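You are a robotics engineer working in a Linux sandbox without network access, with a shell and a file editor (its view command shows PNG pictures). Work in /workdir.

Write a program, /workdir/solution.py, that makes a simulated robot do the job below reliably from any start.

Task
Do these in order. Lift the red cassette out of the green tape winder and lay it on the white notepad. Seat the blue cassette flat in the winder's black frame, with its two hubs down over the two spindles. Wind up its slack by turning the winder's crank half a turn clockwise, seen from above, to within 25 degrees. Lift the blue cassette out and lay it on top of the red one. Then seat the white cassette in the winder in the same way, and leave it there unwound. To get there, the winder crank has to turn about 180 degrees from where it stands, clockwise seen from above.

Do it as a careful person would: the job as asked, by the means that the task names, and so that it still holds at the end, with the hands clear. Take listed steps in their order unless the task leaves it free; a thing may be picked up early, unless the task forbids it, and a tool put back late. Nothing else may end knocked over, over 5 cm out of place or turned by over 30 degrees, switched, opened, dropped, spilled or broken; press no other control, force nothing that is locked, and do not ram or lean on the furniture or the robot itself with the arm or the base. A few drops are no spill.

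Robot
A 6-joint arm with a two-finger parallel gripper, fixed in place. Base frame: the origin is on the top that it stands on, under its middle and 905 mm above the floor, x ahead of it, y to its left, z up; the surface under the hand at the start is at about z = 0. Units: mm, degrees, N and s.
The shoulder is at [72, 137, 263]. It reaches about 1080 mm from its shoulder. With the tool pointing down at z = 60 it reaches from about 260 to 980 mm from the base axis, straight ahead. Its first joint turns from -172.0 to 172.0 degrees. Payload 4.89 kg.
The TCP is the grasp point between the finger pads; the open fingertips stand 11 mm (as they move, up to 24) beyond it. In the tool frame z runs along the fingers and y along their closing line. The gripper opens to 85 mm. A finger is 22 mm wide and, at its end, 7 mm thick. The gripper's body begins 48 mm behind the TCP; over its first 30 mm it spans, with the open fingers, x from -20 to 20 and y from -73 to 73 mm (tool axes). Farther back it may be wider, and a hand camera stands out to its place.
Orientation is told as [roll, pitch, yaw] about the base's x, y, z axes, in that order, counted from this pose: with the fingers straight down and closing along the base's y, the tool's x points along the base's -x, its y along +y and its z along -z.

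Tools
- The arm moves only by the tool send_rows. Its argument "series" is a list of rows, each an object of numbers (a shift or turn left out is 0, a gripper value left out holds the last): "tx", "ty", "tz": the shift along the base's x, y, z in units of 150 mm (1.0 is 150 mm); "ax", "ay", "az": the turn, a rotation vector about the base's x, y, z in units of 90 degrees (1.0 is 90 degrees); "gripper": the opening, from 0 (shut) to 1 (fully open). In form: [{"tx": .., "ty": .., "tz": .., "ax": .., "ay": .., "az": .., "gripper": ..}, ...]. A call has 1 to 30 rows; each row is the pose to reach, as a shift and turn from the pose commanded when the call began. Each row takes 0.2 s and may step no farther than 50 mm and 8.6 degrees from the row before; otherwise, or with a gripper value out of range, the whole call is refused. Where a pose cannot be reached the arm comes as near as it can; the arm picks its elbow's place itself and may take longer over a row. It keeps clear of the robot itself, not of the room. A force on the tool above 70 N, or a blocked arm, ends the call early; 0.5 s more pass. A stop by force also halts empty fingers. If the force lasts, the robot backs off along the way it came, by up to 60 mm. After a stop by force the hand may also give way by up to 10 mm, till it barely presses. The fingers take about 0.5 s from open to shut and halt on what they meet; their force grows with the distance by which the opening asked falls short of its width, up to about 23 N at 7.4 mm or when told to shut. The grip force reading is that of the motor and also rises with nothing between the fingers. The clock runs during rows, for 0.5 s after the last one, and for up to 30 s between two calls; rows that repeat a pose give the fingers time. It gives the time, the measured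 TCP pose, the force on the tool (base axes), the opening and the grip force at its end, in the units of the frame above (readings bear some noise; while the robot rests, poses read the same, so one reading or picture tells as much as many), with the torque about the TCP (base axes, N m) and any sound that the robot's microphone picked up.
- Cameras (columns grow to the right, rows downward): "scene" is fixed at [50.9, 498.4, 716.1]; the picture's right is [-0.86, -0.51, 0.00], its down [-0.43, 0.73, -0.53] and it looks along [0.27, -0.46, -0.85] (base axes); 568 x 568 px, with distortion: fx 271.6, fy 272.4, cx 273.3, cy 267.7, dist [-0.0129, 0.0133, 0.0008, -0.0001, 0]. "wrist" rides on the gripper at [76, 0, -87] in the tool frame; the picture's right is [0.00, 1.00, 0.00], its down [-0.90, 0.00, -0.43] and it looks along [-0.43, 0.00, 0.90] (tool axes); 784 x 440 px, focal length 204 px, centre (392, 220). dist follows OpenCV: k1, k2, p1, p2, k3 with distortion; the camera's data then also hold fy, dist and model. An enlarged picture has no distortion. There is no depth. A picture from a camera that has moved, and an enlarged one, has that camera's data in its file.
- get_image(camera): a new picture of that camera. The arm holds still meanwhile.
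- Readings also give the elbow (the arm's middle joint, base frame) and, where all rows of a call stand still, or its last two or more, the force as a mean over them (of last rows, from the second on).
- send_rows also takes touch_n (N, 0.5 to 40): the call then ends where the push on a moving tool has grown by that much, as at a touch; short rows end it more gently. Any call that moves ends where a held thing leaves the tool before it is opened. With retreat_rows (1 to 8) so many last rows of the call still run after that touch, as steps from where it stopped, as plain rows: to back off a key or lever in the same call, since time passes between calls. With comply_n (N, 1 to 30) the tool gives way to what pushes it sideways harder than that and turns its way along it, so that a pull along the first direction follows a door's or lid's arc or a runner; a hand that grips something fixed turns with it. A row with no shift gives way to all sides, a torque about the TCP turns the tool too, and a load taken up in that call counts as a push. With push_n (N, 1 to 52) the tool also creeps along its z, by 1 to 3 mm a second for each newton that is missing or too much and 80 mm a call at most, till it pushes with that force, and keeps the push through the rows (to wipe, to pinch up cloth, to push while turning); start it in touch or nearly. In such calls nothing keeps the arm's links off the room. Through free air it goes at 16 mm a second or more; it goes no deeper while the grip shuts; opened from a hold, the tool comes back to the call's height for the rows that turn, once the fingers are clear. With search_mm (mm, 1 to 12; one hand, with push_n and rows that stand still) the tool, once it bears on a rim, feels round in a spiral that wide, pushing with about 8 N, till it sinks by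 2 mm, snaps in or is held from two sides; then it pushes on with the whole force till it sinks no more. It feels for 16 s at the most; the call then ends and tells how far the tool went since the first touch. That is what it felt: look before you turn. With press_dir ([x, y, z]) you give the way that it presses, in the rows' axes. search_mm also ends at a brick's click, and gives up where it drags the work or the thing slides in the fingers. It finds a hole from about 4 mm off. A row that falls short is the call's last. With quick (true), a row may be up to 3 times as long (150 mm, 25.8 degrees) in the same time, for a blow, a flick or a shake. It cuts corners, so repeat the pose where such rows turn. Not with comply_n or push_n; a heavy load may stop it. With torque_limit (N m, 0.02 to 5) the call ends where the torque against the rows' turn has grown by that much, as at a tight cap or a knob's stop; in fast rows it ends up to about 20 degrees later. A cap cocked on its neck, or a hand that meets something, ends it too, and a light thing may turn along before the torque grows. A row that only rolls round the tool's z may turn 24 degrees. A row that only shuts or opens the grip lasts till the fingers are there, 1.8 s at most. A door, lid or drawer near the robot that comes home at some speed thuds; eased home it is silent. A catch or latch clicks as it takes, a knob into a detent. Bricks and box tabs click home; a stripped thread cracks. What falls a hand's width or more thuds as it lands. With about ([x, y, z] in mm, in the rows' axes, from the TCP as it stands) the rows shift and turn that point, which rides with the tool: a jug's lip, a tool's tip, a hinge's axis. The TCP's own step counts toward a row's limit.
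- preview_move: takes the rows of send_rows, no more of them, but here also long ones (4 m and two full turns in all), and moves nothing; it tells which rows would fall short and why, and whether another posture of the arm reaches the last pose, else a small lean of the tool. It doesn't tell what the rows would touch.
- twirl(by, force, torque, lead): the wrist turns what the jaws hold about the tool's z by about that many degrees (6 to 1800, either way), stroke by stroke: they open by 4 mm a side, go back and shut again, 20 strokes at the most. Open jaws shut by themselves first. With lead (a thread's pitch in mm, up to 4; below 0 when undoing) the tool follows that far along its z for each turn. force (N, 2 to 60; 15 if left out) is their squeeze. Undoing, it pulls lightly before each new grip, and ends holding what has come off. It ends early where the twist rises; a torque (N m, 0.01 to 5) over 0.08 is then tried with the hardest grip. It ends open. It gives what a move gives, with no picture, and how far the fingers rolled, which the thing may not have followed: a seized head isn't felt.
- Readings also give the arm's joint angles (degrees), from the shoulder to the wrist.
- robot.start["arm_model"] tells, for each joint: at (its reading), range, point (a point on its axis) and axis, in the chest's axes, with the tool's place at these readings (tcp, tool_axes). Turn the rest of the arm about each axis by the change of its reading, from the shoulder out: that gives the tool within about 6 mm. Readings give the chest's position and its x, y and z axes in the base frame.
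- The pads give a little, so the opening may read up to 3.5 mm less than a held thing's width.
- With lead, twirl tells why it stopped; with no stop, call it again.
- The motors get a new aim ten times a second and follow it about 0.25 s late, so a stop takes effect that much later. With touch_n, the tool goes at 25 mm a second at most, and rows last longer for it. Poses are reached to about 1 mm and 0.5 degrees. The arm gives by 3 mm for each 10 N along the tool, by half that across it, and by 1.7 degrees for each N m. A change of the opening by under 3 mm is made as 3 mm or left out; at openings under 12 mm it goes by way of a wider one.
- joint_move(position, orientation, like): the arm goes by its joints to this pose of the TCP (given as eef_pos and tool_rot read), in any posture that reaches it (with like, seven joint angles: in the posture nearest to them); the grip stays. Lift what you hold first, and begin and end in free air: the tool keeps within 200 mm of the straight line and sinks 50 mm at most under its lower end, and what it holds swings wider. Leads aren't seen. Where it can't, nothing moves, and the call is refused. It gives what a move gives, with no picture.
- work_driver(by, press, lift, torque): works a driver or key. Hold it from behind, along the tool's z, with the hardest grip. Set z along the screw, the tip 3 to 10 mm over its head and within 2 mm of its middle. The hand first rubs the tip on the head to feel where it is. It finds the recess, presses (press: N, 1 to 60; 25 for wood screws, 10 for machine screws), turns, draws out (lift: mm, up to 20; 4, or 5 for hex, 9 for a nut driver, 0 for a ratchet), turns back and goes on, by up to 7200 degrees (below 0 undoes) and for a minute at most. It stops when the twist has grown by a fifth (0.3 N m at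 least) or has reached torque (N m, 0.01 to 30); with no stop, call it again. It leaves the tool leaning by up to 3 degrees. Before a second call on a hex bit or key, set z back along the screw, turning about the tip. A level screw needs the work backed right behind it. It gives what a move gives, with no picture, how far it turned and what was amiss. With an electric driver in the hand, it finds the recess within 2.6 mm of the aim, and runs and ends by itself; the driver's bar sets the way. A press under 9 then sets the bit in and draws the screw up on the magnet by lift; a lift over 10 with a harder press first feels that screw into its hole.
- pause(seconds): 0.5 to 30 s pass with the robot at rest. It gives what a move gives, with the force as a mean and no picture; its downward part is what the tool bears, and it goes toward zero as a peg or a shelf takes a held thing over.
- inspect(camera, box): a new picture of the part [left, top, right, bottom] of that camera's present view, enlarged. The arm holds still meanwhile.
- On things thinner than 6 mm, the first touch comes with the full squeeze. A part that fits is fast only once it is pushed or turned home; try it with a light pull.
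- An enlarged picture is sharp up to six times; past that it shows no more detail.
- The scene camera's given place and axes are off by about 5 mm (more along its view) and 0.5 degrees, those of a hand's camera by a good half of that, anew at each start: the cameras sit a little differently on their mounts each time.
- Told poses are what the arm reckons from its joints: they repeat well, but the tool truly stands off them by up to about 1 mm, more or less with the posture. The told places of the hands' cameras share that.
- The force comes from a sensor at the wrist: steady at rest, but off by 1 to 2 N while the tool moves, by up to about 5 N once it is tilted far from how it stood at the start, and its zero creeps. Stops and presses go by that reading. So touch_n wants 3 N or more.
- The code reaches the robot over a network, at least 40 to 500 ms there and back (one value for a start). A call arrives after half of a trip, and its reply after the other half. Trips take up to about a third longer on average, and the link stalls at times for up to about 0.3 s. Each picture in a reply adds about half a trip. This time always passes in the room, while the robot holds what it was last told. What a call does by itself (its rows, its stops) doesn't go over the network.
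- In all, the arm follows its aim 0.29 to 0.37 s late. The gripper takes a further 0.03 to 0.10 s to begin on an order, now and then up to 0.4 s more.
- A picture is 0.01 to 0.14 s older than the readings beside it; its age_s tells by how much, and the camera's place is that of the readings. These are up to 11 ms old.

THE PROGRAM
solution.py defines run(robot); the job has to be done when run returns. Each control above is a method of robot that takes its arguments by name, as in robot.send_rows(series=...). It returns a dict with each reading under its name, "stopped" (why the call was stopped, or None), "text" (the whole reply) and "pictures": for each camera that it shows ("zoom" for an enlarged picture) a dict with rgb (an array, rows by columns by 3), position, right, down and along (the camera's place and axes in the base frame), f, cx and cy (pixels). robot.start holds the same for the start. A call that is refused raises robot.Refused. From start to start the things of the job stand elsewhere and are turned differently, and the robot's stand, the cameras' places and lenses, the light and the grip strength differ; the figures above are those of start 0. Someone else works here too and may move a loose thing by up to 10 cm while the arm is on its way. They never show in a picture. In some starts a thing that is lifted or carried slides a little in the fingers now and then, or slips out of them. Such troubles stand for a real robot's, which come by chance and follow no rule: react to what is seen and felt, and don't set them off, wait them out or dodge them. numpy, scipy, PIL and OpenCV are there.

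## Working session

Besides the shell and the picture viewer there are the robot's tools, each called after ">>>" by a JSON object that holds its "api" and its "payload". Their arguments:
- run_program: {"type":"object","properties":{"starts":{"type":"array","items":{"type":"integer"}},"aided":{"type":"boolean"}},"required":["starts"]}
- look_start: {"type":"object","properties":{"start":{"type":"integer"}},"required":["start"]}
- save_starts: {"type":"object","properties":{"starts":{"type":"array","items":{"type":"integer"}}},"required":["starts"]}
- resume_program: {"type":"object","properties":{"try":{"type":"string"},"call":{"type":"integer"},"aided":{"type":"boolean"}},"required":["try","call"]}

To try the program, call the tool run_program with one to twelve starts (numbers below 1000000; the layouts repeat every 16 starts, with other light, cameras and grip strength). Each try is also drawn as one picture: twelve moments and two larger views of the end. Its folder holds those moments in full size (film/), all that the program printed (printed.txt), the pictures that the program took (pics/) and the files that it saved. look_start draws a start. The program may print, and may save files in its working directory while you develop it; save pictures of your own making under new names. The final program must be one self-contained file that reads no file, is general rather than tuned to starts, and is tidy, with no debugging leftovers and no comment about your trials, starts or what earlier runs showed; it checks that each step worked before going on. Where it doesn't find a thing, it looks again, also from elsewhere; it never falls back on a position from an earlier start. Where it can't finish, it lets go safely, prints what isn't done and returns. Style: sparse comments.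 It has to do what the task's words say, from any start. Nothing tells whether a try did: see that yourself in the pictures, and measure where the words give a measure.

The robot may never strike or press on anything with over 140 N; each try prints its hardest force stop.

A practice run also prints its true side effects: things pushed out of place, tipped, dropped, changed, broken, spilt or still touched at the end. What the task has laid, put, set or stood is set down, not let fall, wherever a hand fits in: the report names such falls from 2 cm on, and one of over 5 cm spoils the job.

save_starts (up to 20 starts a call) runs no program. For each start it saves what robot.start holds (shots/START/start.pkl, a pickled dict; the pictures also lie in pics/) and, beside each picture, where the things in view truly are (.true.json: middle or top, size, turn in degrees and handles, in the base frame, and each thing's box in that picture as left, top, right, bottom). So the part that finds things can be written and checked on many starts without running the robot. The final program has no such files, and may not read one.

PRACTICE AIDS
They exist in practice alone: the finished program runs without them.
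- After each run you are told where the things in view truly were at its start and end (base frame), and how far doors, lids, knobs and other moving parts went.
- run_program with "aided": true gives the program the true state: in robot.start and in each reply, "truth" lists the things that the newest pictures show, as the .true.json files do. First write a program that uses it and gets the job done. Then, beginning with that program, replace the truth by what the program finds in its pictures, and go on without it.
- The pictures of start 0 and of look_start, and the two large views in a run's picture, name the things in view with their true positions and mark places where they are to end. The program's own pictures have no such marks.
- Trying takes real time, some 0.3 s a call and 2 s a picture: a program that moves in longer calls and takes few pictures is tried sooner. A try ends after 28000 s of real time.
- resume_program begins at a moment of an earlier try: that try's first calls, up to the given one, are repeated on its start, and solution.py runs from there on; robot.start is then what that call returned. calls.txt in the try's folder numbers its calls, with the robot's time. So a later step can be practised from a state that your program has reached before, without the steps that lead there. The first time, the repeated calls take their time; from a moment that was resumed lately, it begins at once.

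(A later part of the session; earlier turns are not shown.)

View /tmp/m_wrist0.png

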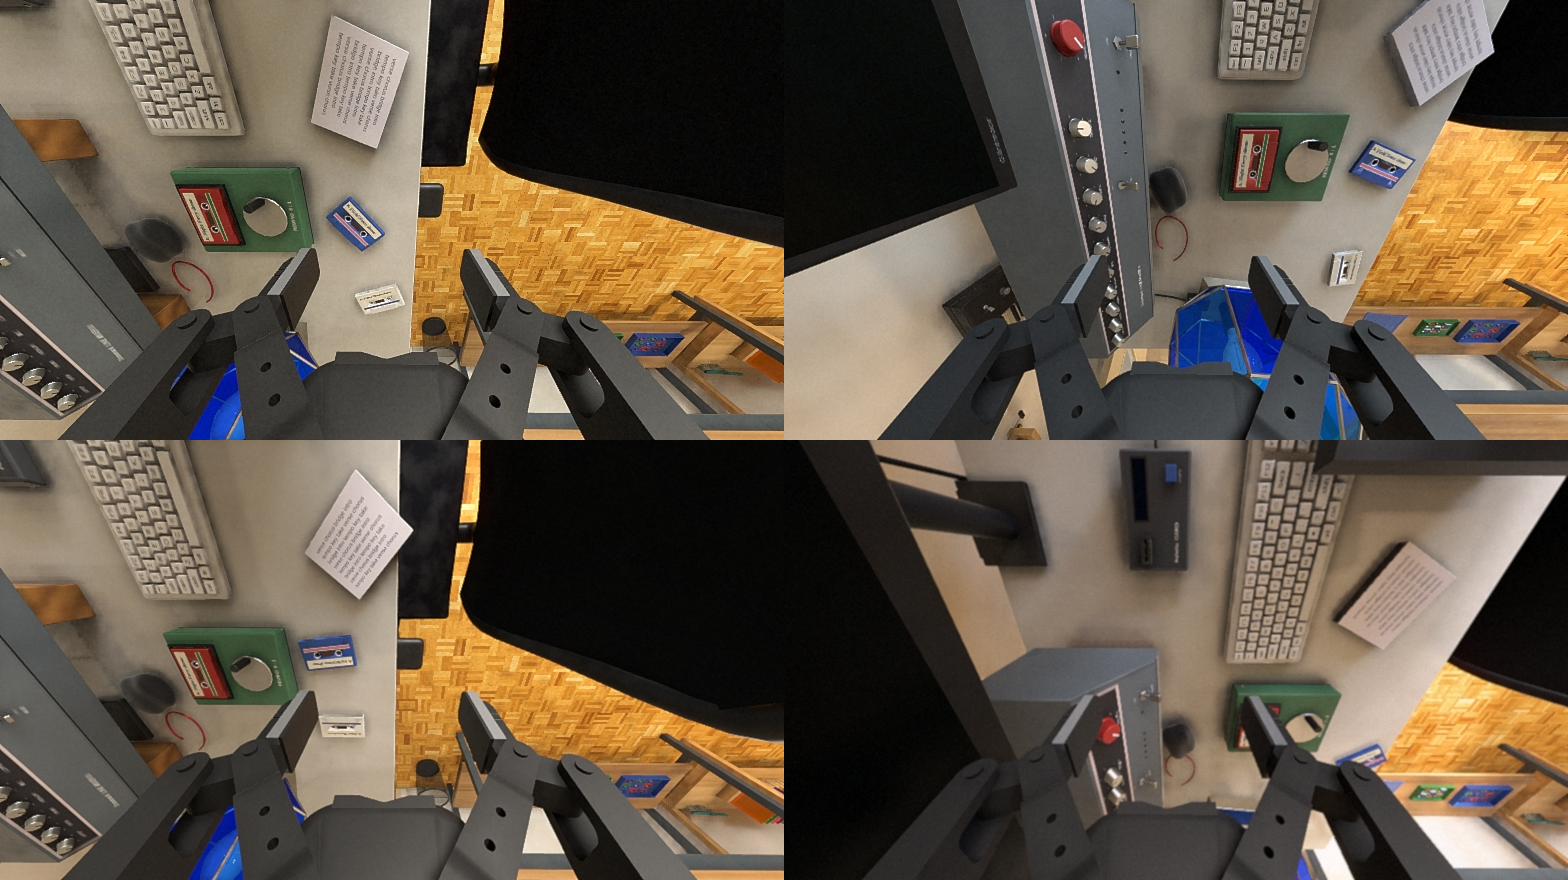

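View /tmp/m_wrist1.png

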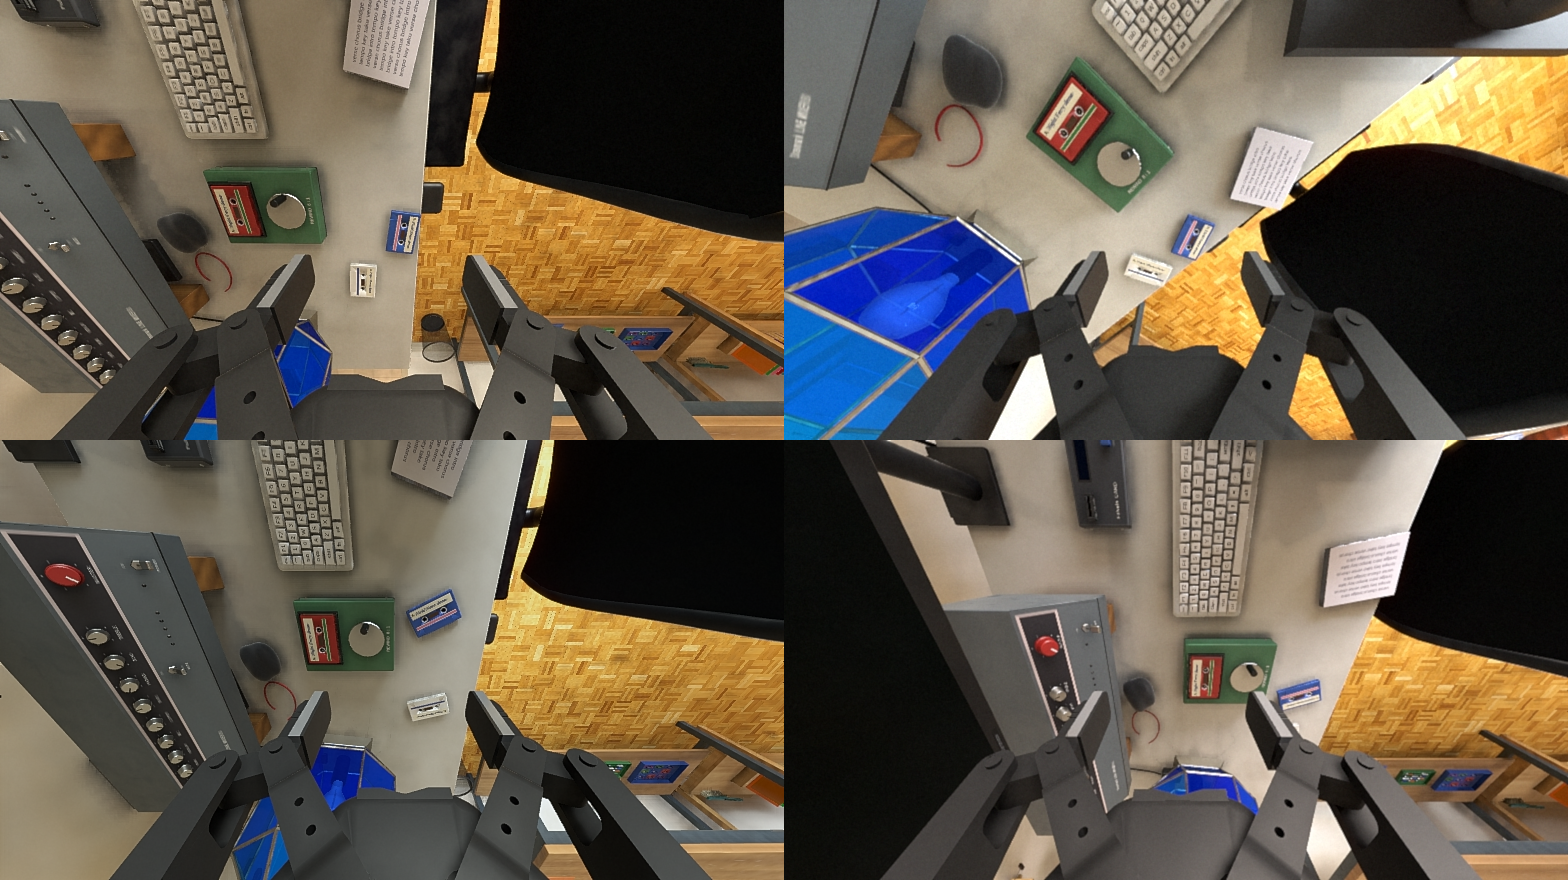

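View /tmp/m_wrist2.png

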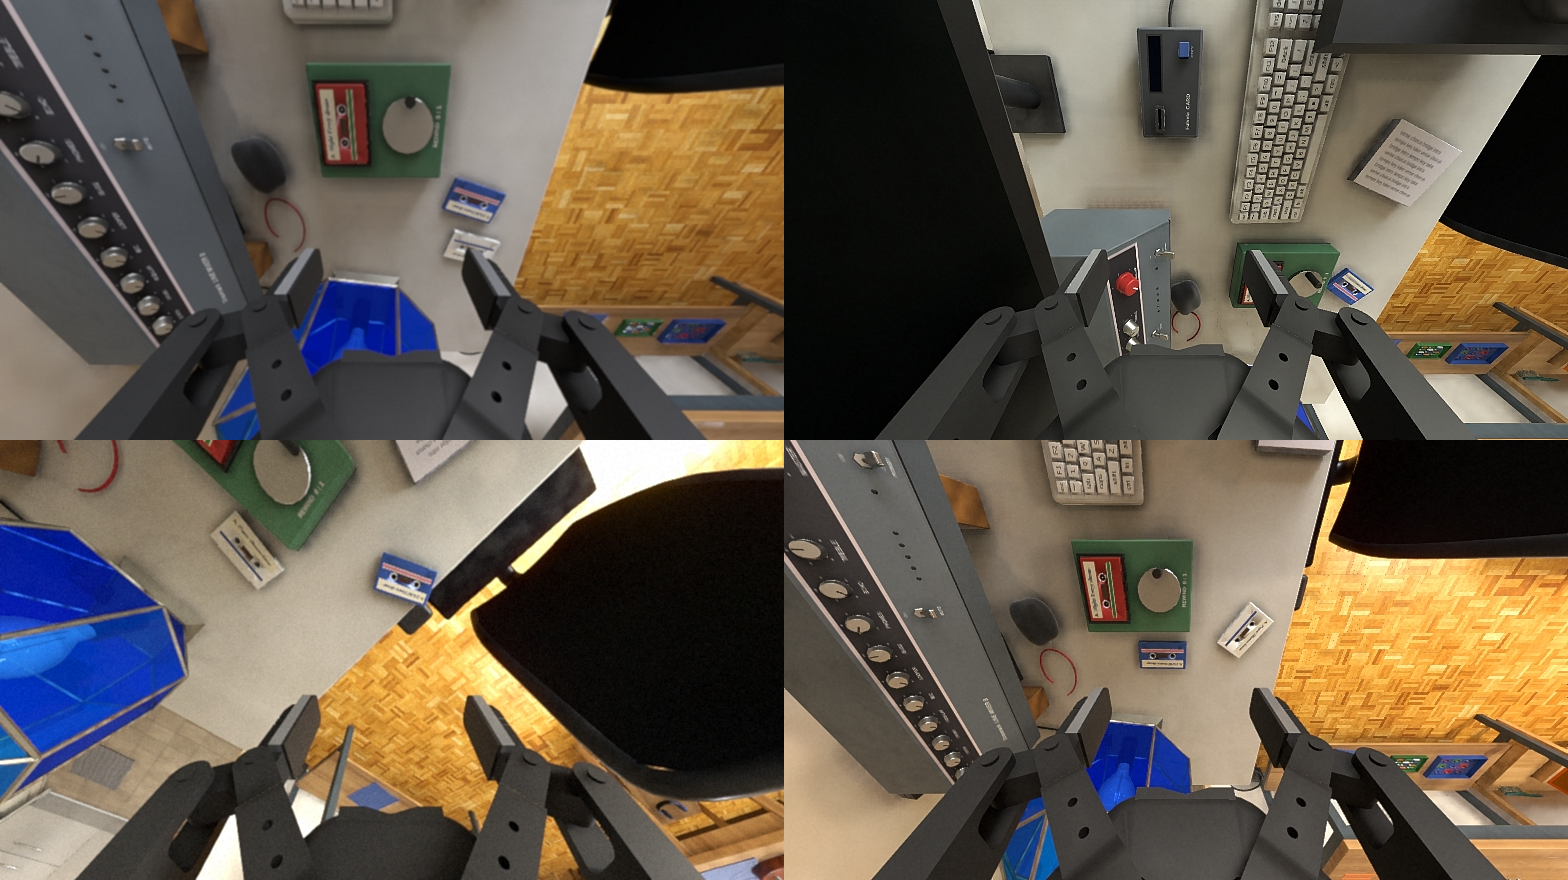

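View /tmp/m_wrist3.png

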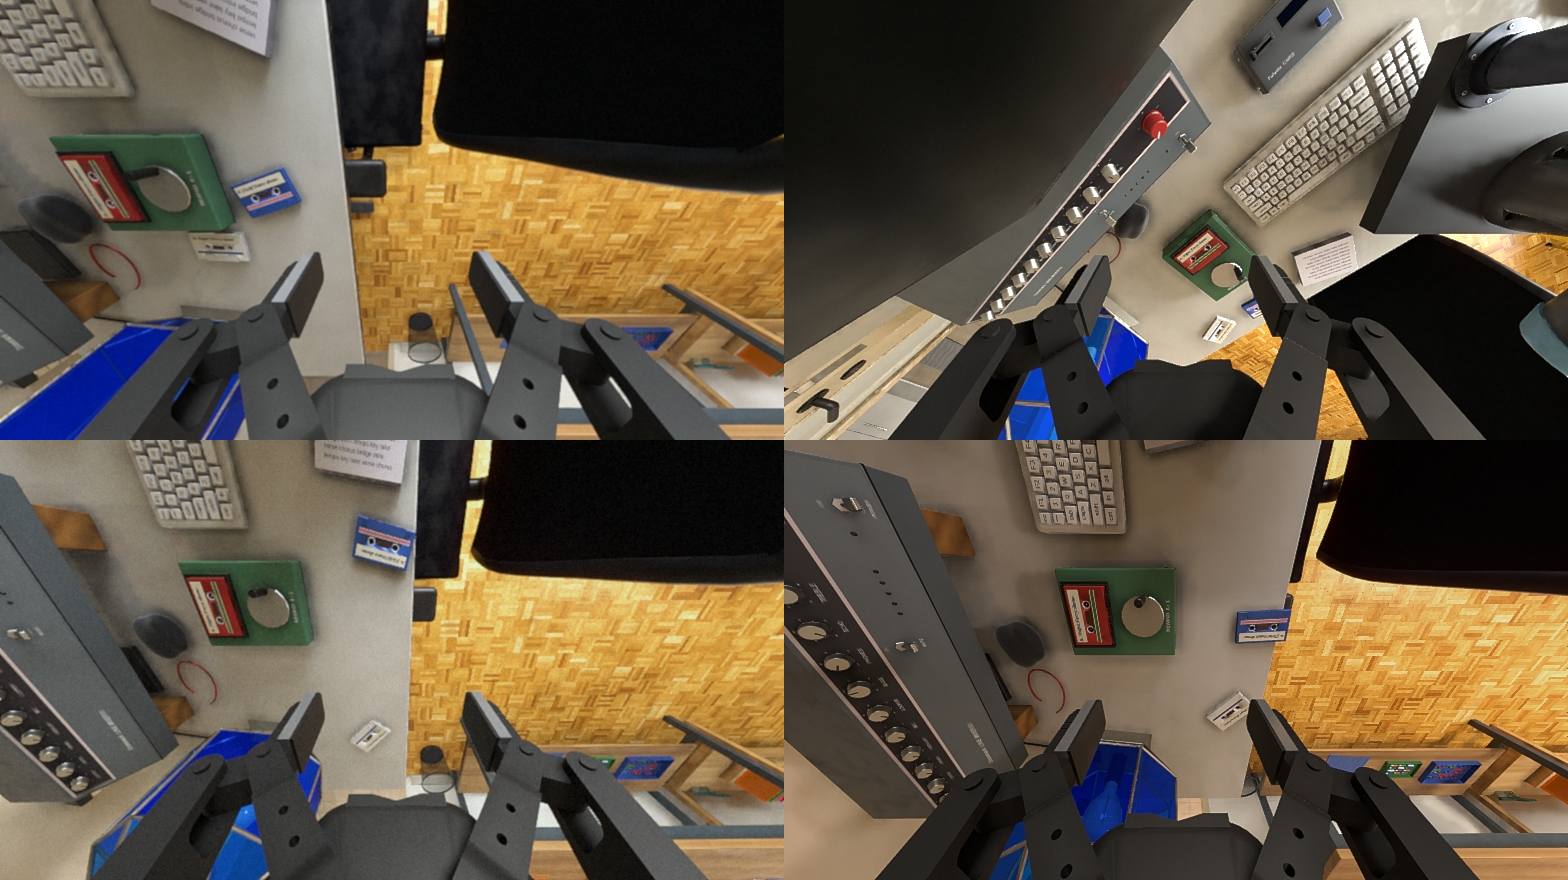

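View /tmp/m_scene0.png

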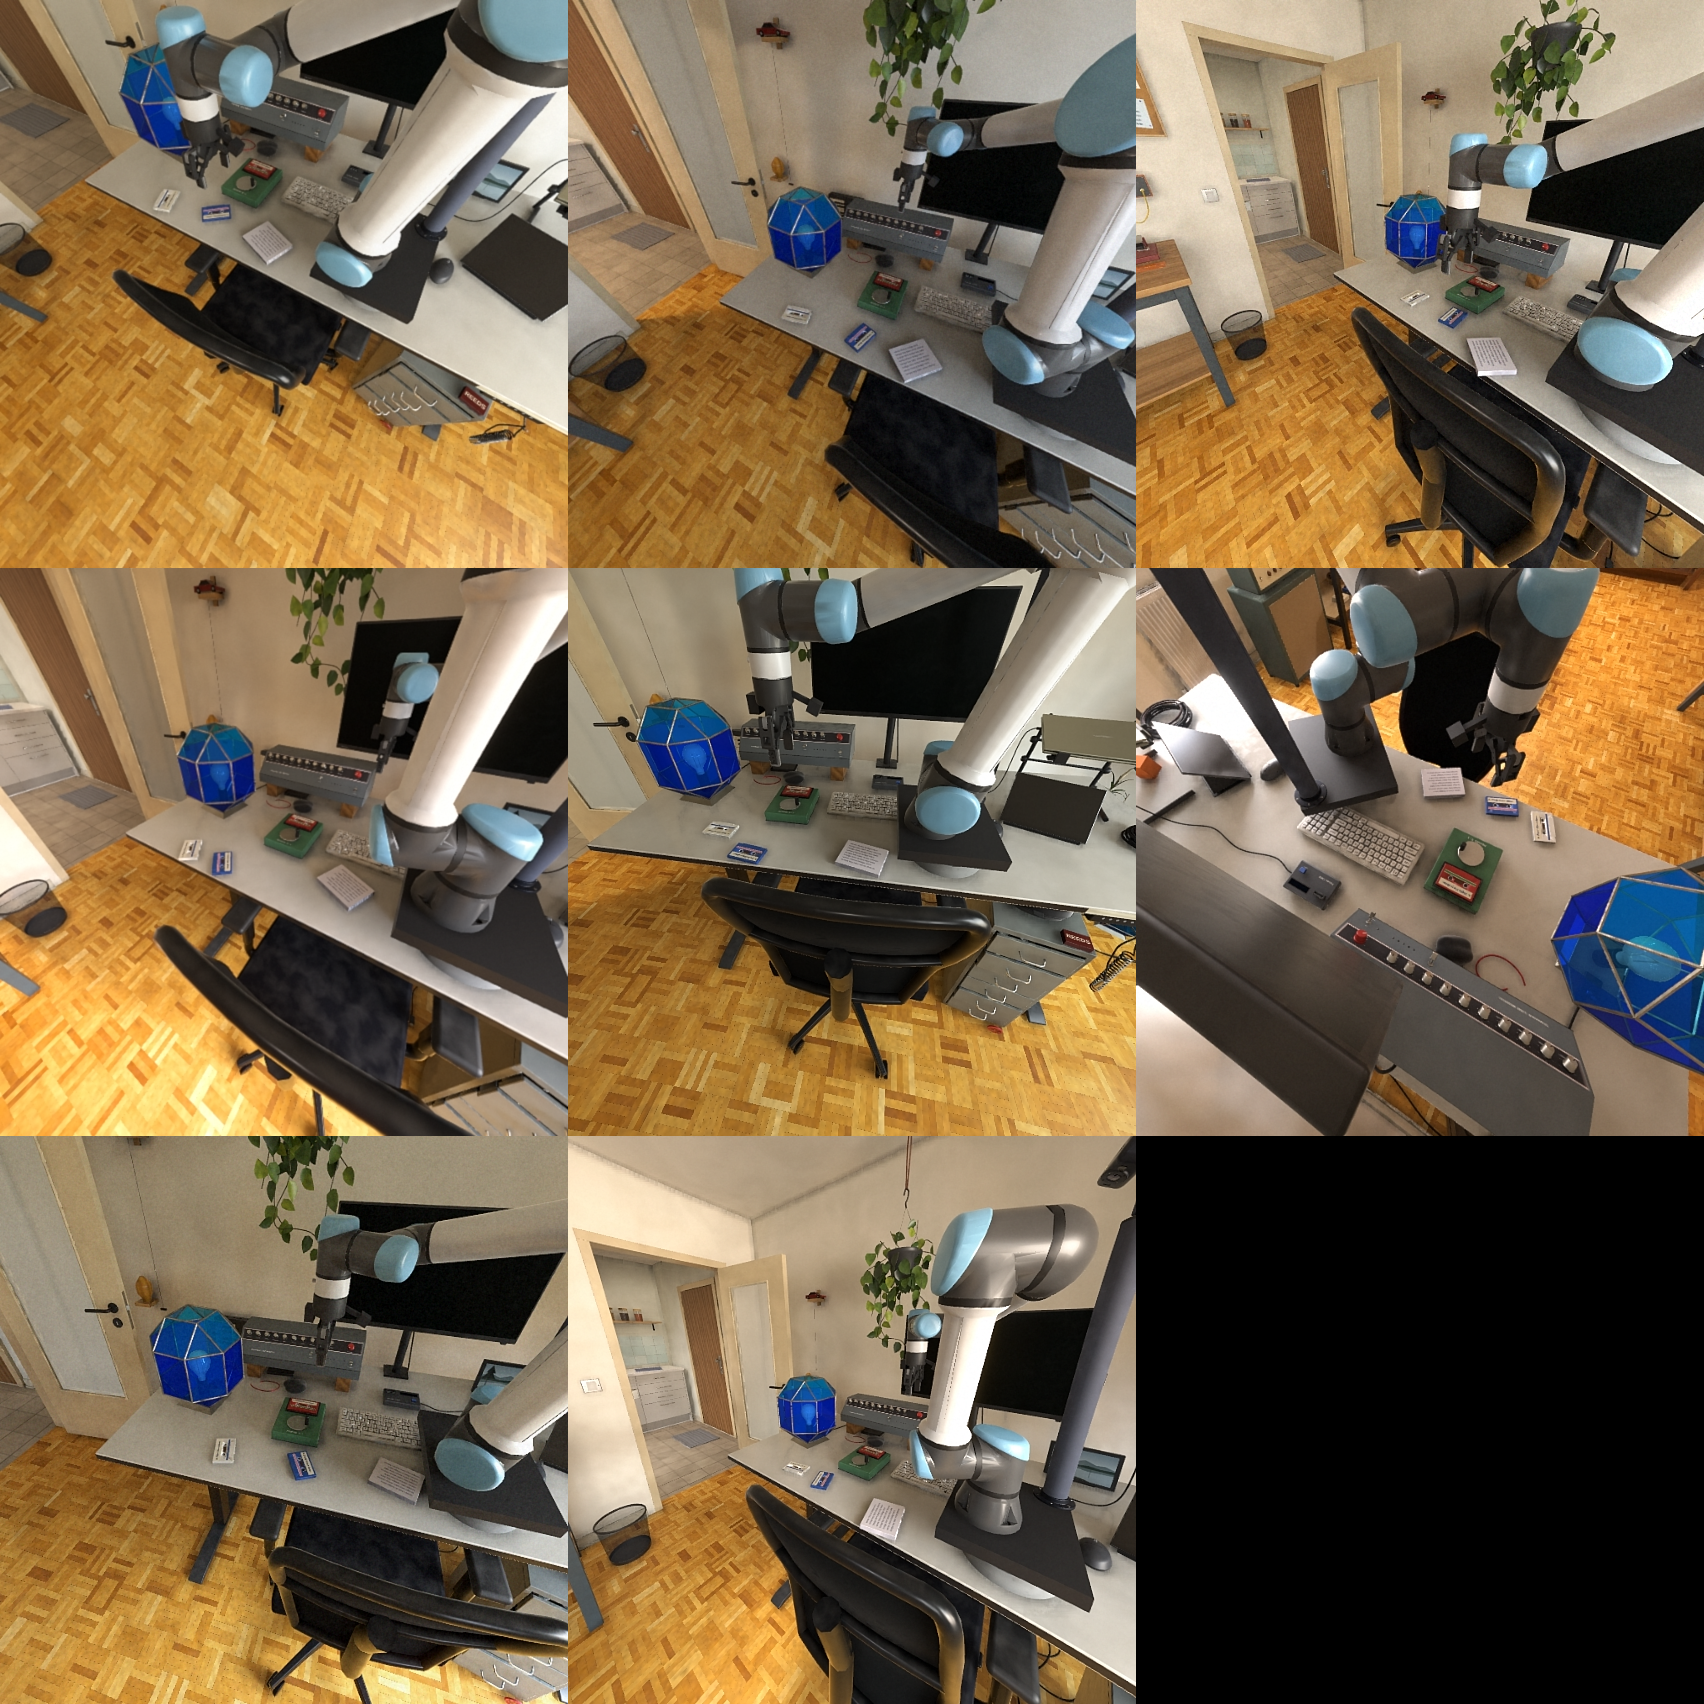

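```bash
cd /workdir; cat > lay.py <<'E'
import pickle,json,numpy as np,sys
for s in range(16):
    d=pickle.load(open(f'shots/{s}/start.pkl','rb'))
    th=[]
    for c in ('scene','wrist'):
        th+=json.load(open(f'shots/{s}/pics/000_{c}.true.json'))['things']
    w=[t for t in th if t['name']=='winder tape well'][0]
    a=np.radians(w['yaw']-180);R=np.array([[np.cos(a),np.sin(a)],[-np.sin(a),np.cos(a)]])
    loc=lambda p:(R@(np.array(p[:2])-w['top'][:2])).round().astype(int).tolist()
    out={ (t['name'][:4],tuple(loc(t['centre'])),int(t['yaw']-w['yaw']+180+180)%360-180) for t in th if t['name'] in('cassette','notepad') and t['centre'][2]<20}
    print(s,w['yaw'],'tcp',loc(d['eef_pos']),d['eef_pos'][2],'base',loc([0,0]),sorted(out))
names={}
for s in range(16):
    for c in ('scene','wrist'):
        for t in json.load(open(f'shots/{s}/pics/000_{c}.true.json'))['things']:
            if s not in (5,10,13) and 'knob' not in t['name'] and t['name'] not in('cassette','notepad'): names[t['name']]=t
for n,t in names.items(): print({a:b for a,b in t.items() if a!='box'})
E
python3 lay.py
```

```text
0 180.0 tcp [-68, 300] 265.2 base [-520, 200] [('cass', (35, 232), 39), ('cass', (228, 273), 109), ('note', (-185, 251), -21)]
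1 180.0 tcp [19, -132] 317.8 base [-520, 200] [('cass', (13, 262), 70), ('cass', (261, 278), 11), ('note', (-170, 265), -136)]
2 180.0 tcp [-106, 339] 277.5 base [-520, 200] [('cass', (-24, 219), -83), ('cass', (159, 228), -91), ('note', (-210, 289), 139)]
3 180.0 tcp [-208, -157] 254.3 base [-520, 200] [('cass', (143, 291), 128), ('cass', (282, 296), -56), ('note', (-233, 185), -27)]
4 180.0 tcp [-77, 285] 315.7 base [-520, 200] [('cass', (67, 311), -8), ('cass', (203, 217), -4), ('note', (-276, 277), 166)]
5 135.0 tcp [-54, 167] 295.8 base [-520, 200] [('cass', (25, 299), 23), ('cass', (159, 289), 112), ('note', (-175, 291), -148)]
6 180.0 tcp [-59, 143] 336.2 base [-520, 200] [('cass', (-41, 227), 117), ('cass', (200, 234), -74), ('note', (-312, 209), -18)]
7 180.0 tcp [-145, -61] 331.8 base [-520, 200] [('cass', (75, 244), -69), ('cass', (222, 245), -169), ('note', (-207, 283), -79)]
8 180.0 tcp [69, 69] 272.1 base [-520, 200] [('cass', (126, 218), -108), ('cass', (230, 231), -106), ('note', (-233, 183), 43)]
9 180.0 tcp [-217, -173] 269.4 base [-520, 200] [('cass', (45, 229), 54), ('cass', (163, 206), 84), ('note', (-231, 215), 69)]
10 135.0 tcp [29, 322] 306.1 base [-520, 200] [('cass', (-20, 304), -63), ('cass', (136, 87), 77), ('note', (-195, 181), -13)]
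11 180.0 tcp [31, 121] 312.1 base [-520, 200] [('cass', (84, 256), -36), ('cass', (136, 90), -91), ('note', (-252, 288), -3)]
12 180.0 tcp [-16, 435] 256.6 base [-520, 200] [('cass', (21, 216), 108), ('cass', (127, 96), 87), ('note', (-240, 230), -112)]
13 135.0 tcp [-88, -157] 321.4 base [-520, 200] [('cass', (10, 273), -5), ('cass', (165, 270), 23), ('note', (-180, 254), -19)]
14 180.0 tcp [6, 307] 323.0 base [-520, 200] [('cass', (-100, 294), -104), ('cass', (347, 248), -41), ('note', (-242, 267), 81)]
15 180.0 tcp [-4, 145] 303.3 base [-520, 200] [('cass', (29, 313), -87), ('cass', (236, 275), -44), ('note', (-284, 159), 100)]
{'name': 'winder tape well', 'top': [520.0, -200.0, 40.0], 'size': [104.0, 67.0], 'yaw': 180.0}
{'name': 'winder crank', 'centre': [515.0, -110.0, 47.0], 'handles': [[492.0, -110.0, 66.0]], 'moves': 'turns', 'axis': [0.0, 0.0, -1.0], 'pivot': [520.0, -110.0, 44.0], 'now': 0.0, 'shut_open': [0.0, 360.0]}
{'name': 'tape winder', 'centre': [520.0, -150.0, 24.0], 'size': [150.0, 190.0, 48.0], 'yaw': 180.0, 'tilt': 0, 'foot_top_z': [0.0, 48.0]}
{'name': 'mixer mute switch', 'centre': [535.0, -391.0, 146.0], 'handles': [[535.0, -389.0, 146.0]], 'moves': 'turns', 'axis': [1.0, 0.0, 0.0], 'pivot': [535.0, -407.0, 141.0], 'now': -0.0, 'shut_open': [0.0, 48.0]}
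{'name': 'mixer power switch', 'centre': [385.0, -380.0, 134.0], 'handles': [[385.0, -379.0, 134.0]], 'moves': 'turns', 'axis': [1.0, 0.0, 0.0], 'pivot': [385.0, -397.0, 129.0], 'now': -0.0, 'shut_open': [0.0, 48.0]}
{'name': 'monitor screen', 'centre': [190.0, -464.0, 436.0], 'handles': [[190.0, -459.0, 624.0]], 'moves': 'turns', 'axis': [1.0, 0.0, 0.0], 'pivot': [190.0, -485.0, 439.0], 'now': -0.0, 'shut_open': [0.0, 15.0]}
{'name': 'wooden block', 'centre': [400.0, -470.0, 34.0], 'size': [55.0, 160.0, 68.0], 'yaw': 180.0, 'tilt': 0, 'foot_top_z': [0.0, 68.0]}
{'name': 'card reader', 'centre': [180.0, -380.0, 20.0], 'size': [130.0, 85.0, 40.0], 'yaw': -180.0, 'tilt': 0, 'foot_top_z': [0.0, 40.0]}
{'name': 'card reader copy button', 'centre': [140.0, -362.0, 31.0], 'handles': [[140.0, -362.0, 35.0]], 'moves': 'slides', 'axis': [0.0, 0.0, -1.0], 'now': -0.0, 'shut_open': [0.0, 4.0]}
{'name': 'computer keyboard', 'centre': [215.0, -200.0, 13.0], 'size': [360.0, 135.0, 26.0], 'yaw': 180.0, 'tilt': 0, 'foot_top_z': [0.0, 26.0]}
{'name': 'desk mixer', 'centre': [585.0, -470.0, 130.0], 'size': [480.0, 180.0, 125.0], 'yaw': -180.0, 'tilt': 0, 'foot_top_z': [68.0, 193.0]}
{'name': 'furry microphone cover', 'centre': [580.0, -349.0, 21.0], 'corners': [[542.0, -375.0, 25.0], [614.0, -366.0, 20.0], [603.0, -313.0, 21.0], [542.0, -332.0, 14.0]], 'top_z': 45.0}
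```

```bash
cd /workdir; cat > dev.py <<'E'
import numpy as np, pickle, cv2
from scipy.spatial.transform import Rotation as Rot
R0=np.diag([-1.,1,-1])
def rot(rpy): return Rot.from_euler('xyz',rpy,degrees=True)
class Arm:
    def __init__(s,robot):
        s.r=robot; s.last=robot.start; s.sync(); s.g=s.last['width']/85.1; s.n=0
    def sync(s):
        s.p=np.array(s.last['eef_pos'],float); s.R=rot(s.last['tool_rot'])
    def go(s,p=None,rpy=None,g=None,step=45,astep=8,hold=0,**kw):
        p=s.p if p is None else np.array(p,float); R=s.R if rpy is None else rot(rpy)
        d=p-s.p; rv=(R*s.R.inv()).as_rotvec(degrees=True)
        n=max(1,int(np.ceil(max(np.linalg.norm(d)/step,np.linalg.norm(rv)/astep))))
        if g is not None: s.g=g
        rows=[]
        for i in list(range(1,n+1))+[n]*hold:
            t=d*i/n/150; a=rv*i/n/90
            rows.append(dict(tx=t[0],ty=t[1],tz=t[2],ax=a[0],ay=a[1],az=a[2],gripper=min(1,s.g)))
        s.last=s.r.send_rows(series=[{k:float(v) for k,v in r.items()} for r in rows],**kw)
        s.p,s.R=p,R
        L=s.last
        print('go',p.round(1),R.as_euler('xyz',degrees=True).round(1),'->',L['eef_pos'],L['tool_rot'],'F',L['force'],'T',L['torque'],'w',L['width'],L['finger_force'],'t',L['clock'],L['stopped'],list(L.get('pictures',{})))
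        if L['stopped']: s.sync()
        return L
    def save(s,name,L):
        pickle.dump(L,open(name+'.pkl','wb'))
    def shot(s,name,box=None,cam='wrist'):
        L=s.r.get_image(camera=cam) if box is None else s.r.inspect(camera=cam,box=box)
        s.save(name,L); return L
E
cat > solution.py <<'E'
import sys; sys.path.insert(0,'/workdir')
from dev import *
def run(robot):
    a=Arm(robot)
    L=a.go([520,-150,200],[0,0,0]); print(L['text']); print(L.keys())
    a.shot('a')
    a.go([520,-200,120],[0,0,0])
    a.shot('b')
    L=a.shot('c',[242,80,542,280]); print(L['text'],{k:(v if k!='rgb' else v.shape) for k,v in L['pictures']['zoom'].items()})
    a.go([520,-110,130],[0,0,0])
    a.shot('d',[242,80,542,280])
    a.go([520,-200,130],[0,0,90])
    a.shot('e',[242,80,542,280])
    a.go([555,32,130],[0,0,39])
    a.go([555,32,70],[0,0,39])
    a.shot('f',[242,80,542,280])
    a.go([555,32,130],[0,0,39])
    a.go([748,73,130],[0,0,-71])
    a.go([748,73,70],[0,0,-71])
    a.shot('g',[242,80,542,280])
E
```

```text
(no output)
```

>>> {"api": "run_program", "payload": {"starts": [0], "aided": true}}

```text
start 0: the program ran to its end; ended at 23 s after 16 calls; force stops 0; side effects: none; picture: runs/002_start0/film.png
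truly, at the start (base frame, mm): cassette middle [520.0, -200.0, 45.0], turned 180.0 degrees; notepad middle [335.0, 51.0, 8.0], turned -21.0 degrees; cassette middle [555.0, 32.0, 5.0], turned 39.0 degrees; winder tape well top [520.0, -200.0, 40.0], turned 180.0 degrees; winder crank middle [515.0, -110.0, 47.0], turned to 0.0 degrees (shut 0.0, open 360.0); cassette middle [748.0, 73.0, 5.0], turned 109.0 degrees; tape winder middle [520.0, -150.0, 24.0], turned 180.0 degrees
truly, at the end (base frame, mm): cassette middle [520.0, -200.0, 45.0], turned 180.0 degrees; notepad middle [335.0, 51.0, 8.0], turned -21.0 degrees; cassette middle [555.0, 32.0, 5.0], turned 39.0 degrees; winder tape well top [520.0, -200.0, 40.0], turned 180.0 degrees; winder crank middle [515.0, -110.0, 47.0], turned to 0.0 degrees (shut 0.0, open 360.0); cassette middle [748.0, 73.0, 5.0], turned 109.0 degrees; desk lantern middle [897.0, -200.0, 167.0], turned 172.0 degrees; tape winder middle [520.0, -150.0, 24.0], turned 180.0 degrees; red patch lead middle [694.0, -341.0, 2.0]
truly, parts that move: winder crank turns from 0 (shut) to 360 (open) degrees: 0 at the start, 0 to 0 on the way, 0 at the end; mixer mute switch turns from 0 (shut) to 48 (open) degrees: -0 at the start, -0 to -0 on the way, -0 at the end; mixer phones knob turns from 0 (shut) to 270 (open) degrees: 67.5 at the start, 67.5 to 67.5 on the way, 67.5 at the end; mixer echo knob turns from 0 (shut) to 270 (open) degrees: 0 at the start, 0 to 0 on the way, 0 at the end; mixer bass knob turns from 0 (shut) to 270 (open) degrees: 135 at the start, 135 to 135 on the way, 135 at the end; mixer treble knob turns from 0 (shut) to 270 (open) degrees: 135 at the start, 135 to 135 on the way, 135 at the end; mixer looper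 knob turns from 0 (shut) to 270 (open) degrees: 0 at the start, 0 to 0 on the way, 0 at the end; mixer master knob turns from 0 (shut) to 270 (open) degrees: 0 at the start, 0 to 0 on the way, 0 at the end
go [ 520. -150.  200.] [0. 0. 0.] -> [519.8, -150.1, 200.1] [0.2, 0.1, 0.0] F [-0.1, -0.3, -0.4] T [0.04, -0.02, -0.01] w 85.1 0.1 t 2.1 None []
clock: 2.1
eef_pos: [519.8, -150.1, 200.1]
tool_rot: [0.2, 0.1, 0.0]
force: [-0.1, -0.3, -0.4]
torque: [0.04, -0.02, -0.01]
width: 85.1
finger_force: 0.1
joint angles: [-34.2, 7.7, 0.0, 120.4, 127.9, 89.9, -34.3]
elbow: [110.9, -25.9, 684.1]
joints allow a turn about the tool's z of: [210.0, -140.0]
chest position: [-0.1, 0.1, 262.9]
chest axes: [[1.0, -0.0001, 0.0], [0.0001, 1.0, 0.0], [0.0, 0.0, 1.0]]
dict_keys(['stopped', 'text', 'clock', 'eef_pos', 'tool_rot', 'force', 'torque', 'width', 'finger_force', 'joint angles', 'elbow', "joints allow a turn about the tool's z of", 'chest position', 'chest axes', 'truth', 'pictures'])
go [ 520. -200.  120.] [0. 0. 0.] -> [520.0, -199.9, 119.7] [0.1, 0.1, 0.0] F [-0.2, 0.0, 1.0] T [-0.02, -0.02, 0.01] w 85.1 0.0 t 4.2 None []
2.20 times; it has an f, cx and cy of its own {'position': array([ 443.6, -200.3,  206.1]), 'right': array([-7.0e-04,  1.0e+00, -1.6e-03]), 'down': array([0.9034, 0.0013, 0.4289]), 'along': array([ 0.4289, -0.0011, -0.9034]), 'f': 448.3, 'cx': 392.0, 'cy': 308.0, 'age_s': 0.108, 'rgb': (440, 784, 3)}
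go [ 520. -110.  130.] [0. 0. 0.] -> [519.7, -110.3, 129.6] [-0.1, 0.1, 0.0] F [0.0, -0.5, -0.2] T [0.06, 0.0, -0.02] w 85.1 0.1 t 6.9 None []
go [ 520. -200.  130.] [ 0.  0. 90.] -> [520.1, -200.0, 130.1] [0.0, -0.3, 90.0] F [0.0, 0.0, 0.1] T [0.0, 0.01, 0.01] w 85.1 0.1 t 10.9 None []
go [555.  32. 130.] [ 0.  0. 39.] -> [554.6, 32.5, 130.0] [-0.1, 0.2, 38.9] F [-0.8, -0.4, -0.3] T [0.06, -0.12, -0.01] w 85.1 0.0 t 13.8 None []
go [555.  32.  70.] [ 0.  0. 39.] -> [554.6, 32.2, 70.4] [0.1, 0.0, 39.0] F [-1.2, -0.2, 0.7] T [0.03, -0.15, 0.0] w 85.1 0.1 t 15.2 None []
go [555.  32. 130.] [ 0.  0. 39.] -> [554.9, 32.1, 130.2] [0.0, -0.1, 39.0] F [0.0, -0.4, -0.4] T [0.04, 0.01, -0.02] w 85.1 0.1 t 17.1 None []
go [748.  73. 130.] [  0.   0. -71.] -> [747.5, 72.9, 129.9] [-0.3, 0.2, -70.7] F [-1.1, -0.2, -0.5] T [0.03, -0.17, -0.01] w 85.1 0.0 t 20.9 None []
go [748.  73.  70.] [  0.   0. -71.] -> [747.8, 72.8, 70.4] [-0.2, 0.2, -71.1] F [-0.2, -0.3, 0.0] T [0.04, -0.02, -0.01] w 85.1 0.0 t 22.3 None []
```

```bash
cd /workdir; ls -R runs/002_start0 | head -60; cat runs/002_start0/calls.txt; cat > mont.py <<'E'
import sys
from PIL import Image
out=sys.argv[1]; n=int(sys.argv[2]); ims=[Image.open(f).convert('RGB') for f in sys.argv[3:]]
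w=max(i.width for i in ims);h=max(i.height for i in ims)
m=Image.new('RGB',(w*n,h*((len(ims)+n-1)//n)))
for i,im in enumerate(ims): m.paste(im,(w*(i%n),h*(i//n)))
m.save(out)
E
python3 mont.py /tmp/m.png 2 $(ls runs/002_start0/pics/*.png | grep -v 000_)
```

```text
runs/002_start0:
a.pkl
b.pkl
c.pkl
calls.txt
d.pkl
e.pkl
f.pkl
film
film.png
g.pkl
pics
printed.txt
solution.py

runs/002_start0/film:
00_0s.png
01_0s.png
02_5s.png
03_5s.png
04_11s.png
05_11s.png
06_17s.png
07_17s.png
08_22s.png
09_22s.png
10_23s.png
11_23s.png

runs/002_start0/pics:
000_scene.json
000_scene.png
000_wrist.json
000_wrist.png
002_wrist.json
002_wrist.png
004_wrist.json
004_wrist.png
005_zoom.json
005_zoom.png
008_zoom.json
008_zoom.png
011_zoom.json
011_zoom.png
014_zoom.json
014_zoom.png
020_zoom.json
020_zoom.png
1 2.1 s send_rows
2 2.4 s get_image
3 4.2 s send_rows
4 4.6 s get_image
5 5.1 s inspect
6 6.9 s send_rows
7 7.3 s inspect
8 10.9 s send_rows
9 11.2 s inspect
10 13.8 s send_rows
11 15.2 s send_rows
12 15.5 s inspect
13 17.1 s send_rows
14 20.9 s send_rows
15 22.3 s send_rows
16 22.7 s inspect
```

View /tmp/m.png

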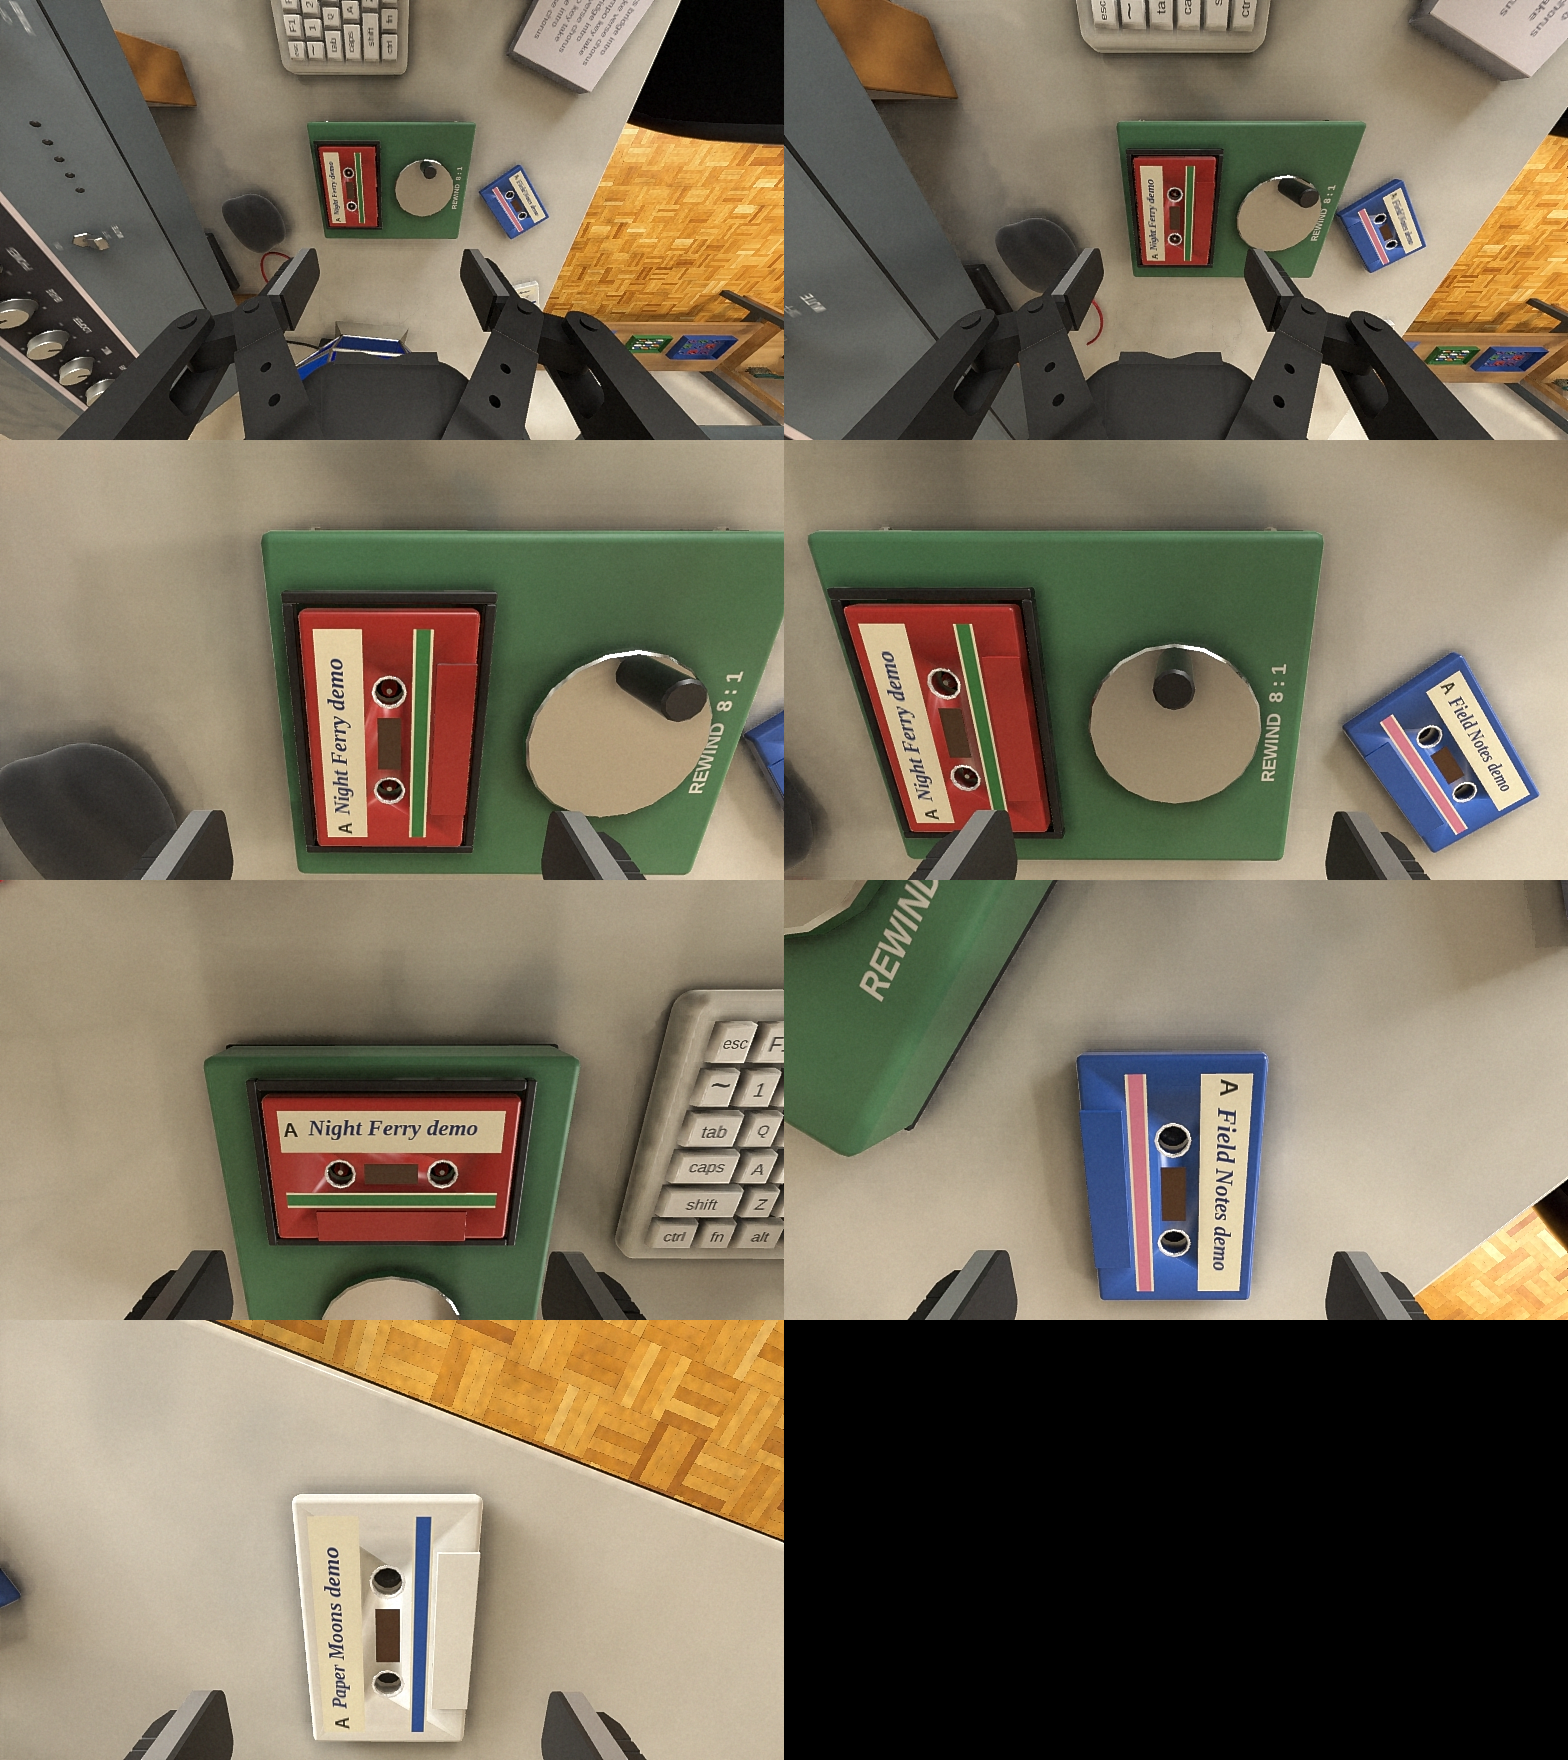

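```bash
cd /workdir; cat > vis.py <<'E'
import numpy as np, cv2, pickle
def load(f):
    L=pickle.load(open(f,'rb')); return L, list(L['pictures'].values())[-1]
def proj(c,P):
    d=np.asarray(P,float)-c['position']; z=d@c['along']
    return np.stack([c['cx']+c['f']*(d@c['right'])/z, c['cy']+c['f']*(d@c['down'])/z],-1)
def ray(c,uv):
    uv=np.asarray(uv,float)
    return c['along']+((uv[...,0:1]-c['cx'])*c['right']+(uv[...,1:2]-c['cy'])*c['down'])/c['f']
def back(c,uv,z):
    r=ray(c,uv); return c['position']+r*((z-c['position'][2])/r[...,2:3])
def rect(c,ctr,yaw,z,half=(70,50),s=6,grid=True):
    a=np.radians(yaw); ex=np.array([np.cos(a),np.sin(a),0]); ey=np.array([-np.sin(a),np.cos(a),0])
    u=np.arange(-half[0]*s,half[0]*s+1)/s; v=-np.arange(-half[1]*s,half[1]*s+1)/s
    P=np.array([ctr[0],ctr[1],z])+u[None,:,None]*ex+v[:,None,None]*ey
    m=(proj(c,P)-0.5).astype(np.float32)
    im=cv2.remap(c['rgb'],m[...,0],m[...,1],cv2.INTER_CUBIC)
    if grid:
        for x in range(-half[0]//10*10,half[0]+1,10):
            for y in range(-half[1]//10*10,half[1]+1,10):
                cv2.circle(im,((x+half[0])*s,(half[1]-y)*s),2 if x and y else 3,(0,255,255),-1)
    return im
def save(f,im): cv2.imwrite(f,im[...,::-1])
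E
python3 -c "
from vis import *
r='runs/002_start0/'
ims=[rect(load(r+'c.pkl')[1],(520,-200),180,50,(60,40)),rect(load(r+'e.pkl')[1],(520,-200),180,50,(60,40)),rect(load(r+'f.pkl')[1],(555,32),39,10,(60,40)),rect(load(r+'g.pkl')[1],(748,73),109,10,(60,40))]
save('/tmp/m.png',np.vstack([np.hstack(ims[:2]),np.hstack(ims[2:])]))
"
cat > solution.py <<'E'
import sys; sys.path.insert(0,'/workdir')
from dev import *
def run(robot):
    a=Arm(robot)
    a.go([520,-200,150],[0,0,0])
    a.go([440,-200,90],[0,-40,0])
    a.shot('a',[242,80,542,280])
    a.go([520,-200,120],[0,0,0])
    for g in (1,.9,.8,.74,.6,.4,.2,0):
        a.go(g=g,hold=2); a.shot('g%d'%(g*100),[252,190,532,347])
    a.go([600,0,60],[0,0,0])
    for g in (1,.86,.74,.4,.2,0):
        a.go([640,0,40],g=g)
        a.go([640,0,5],touch_n=4)
        L=robot.pause(seconds=0.5); print(L['text'])
E
```

```text
(no output)
```

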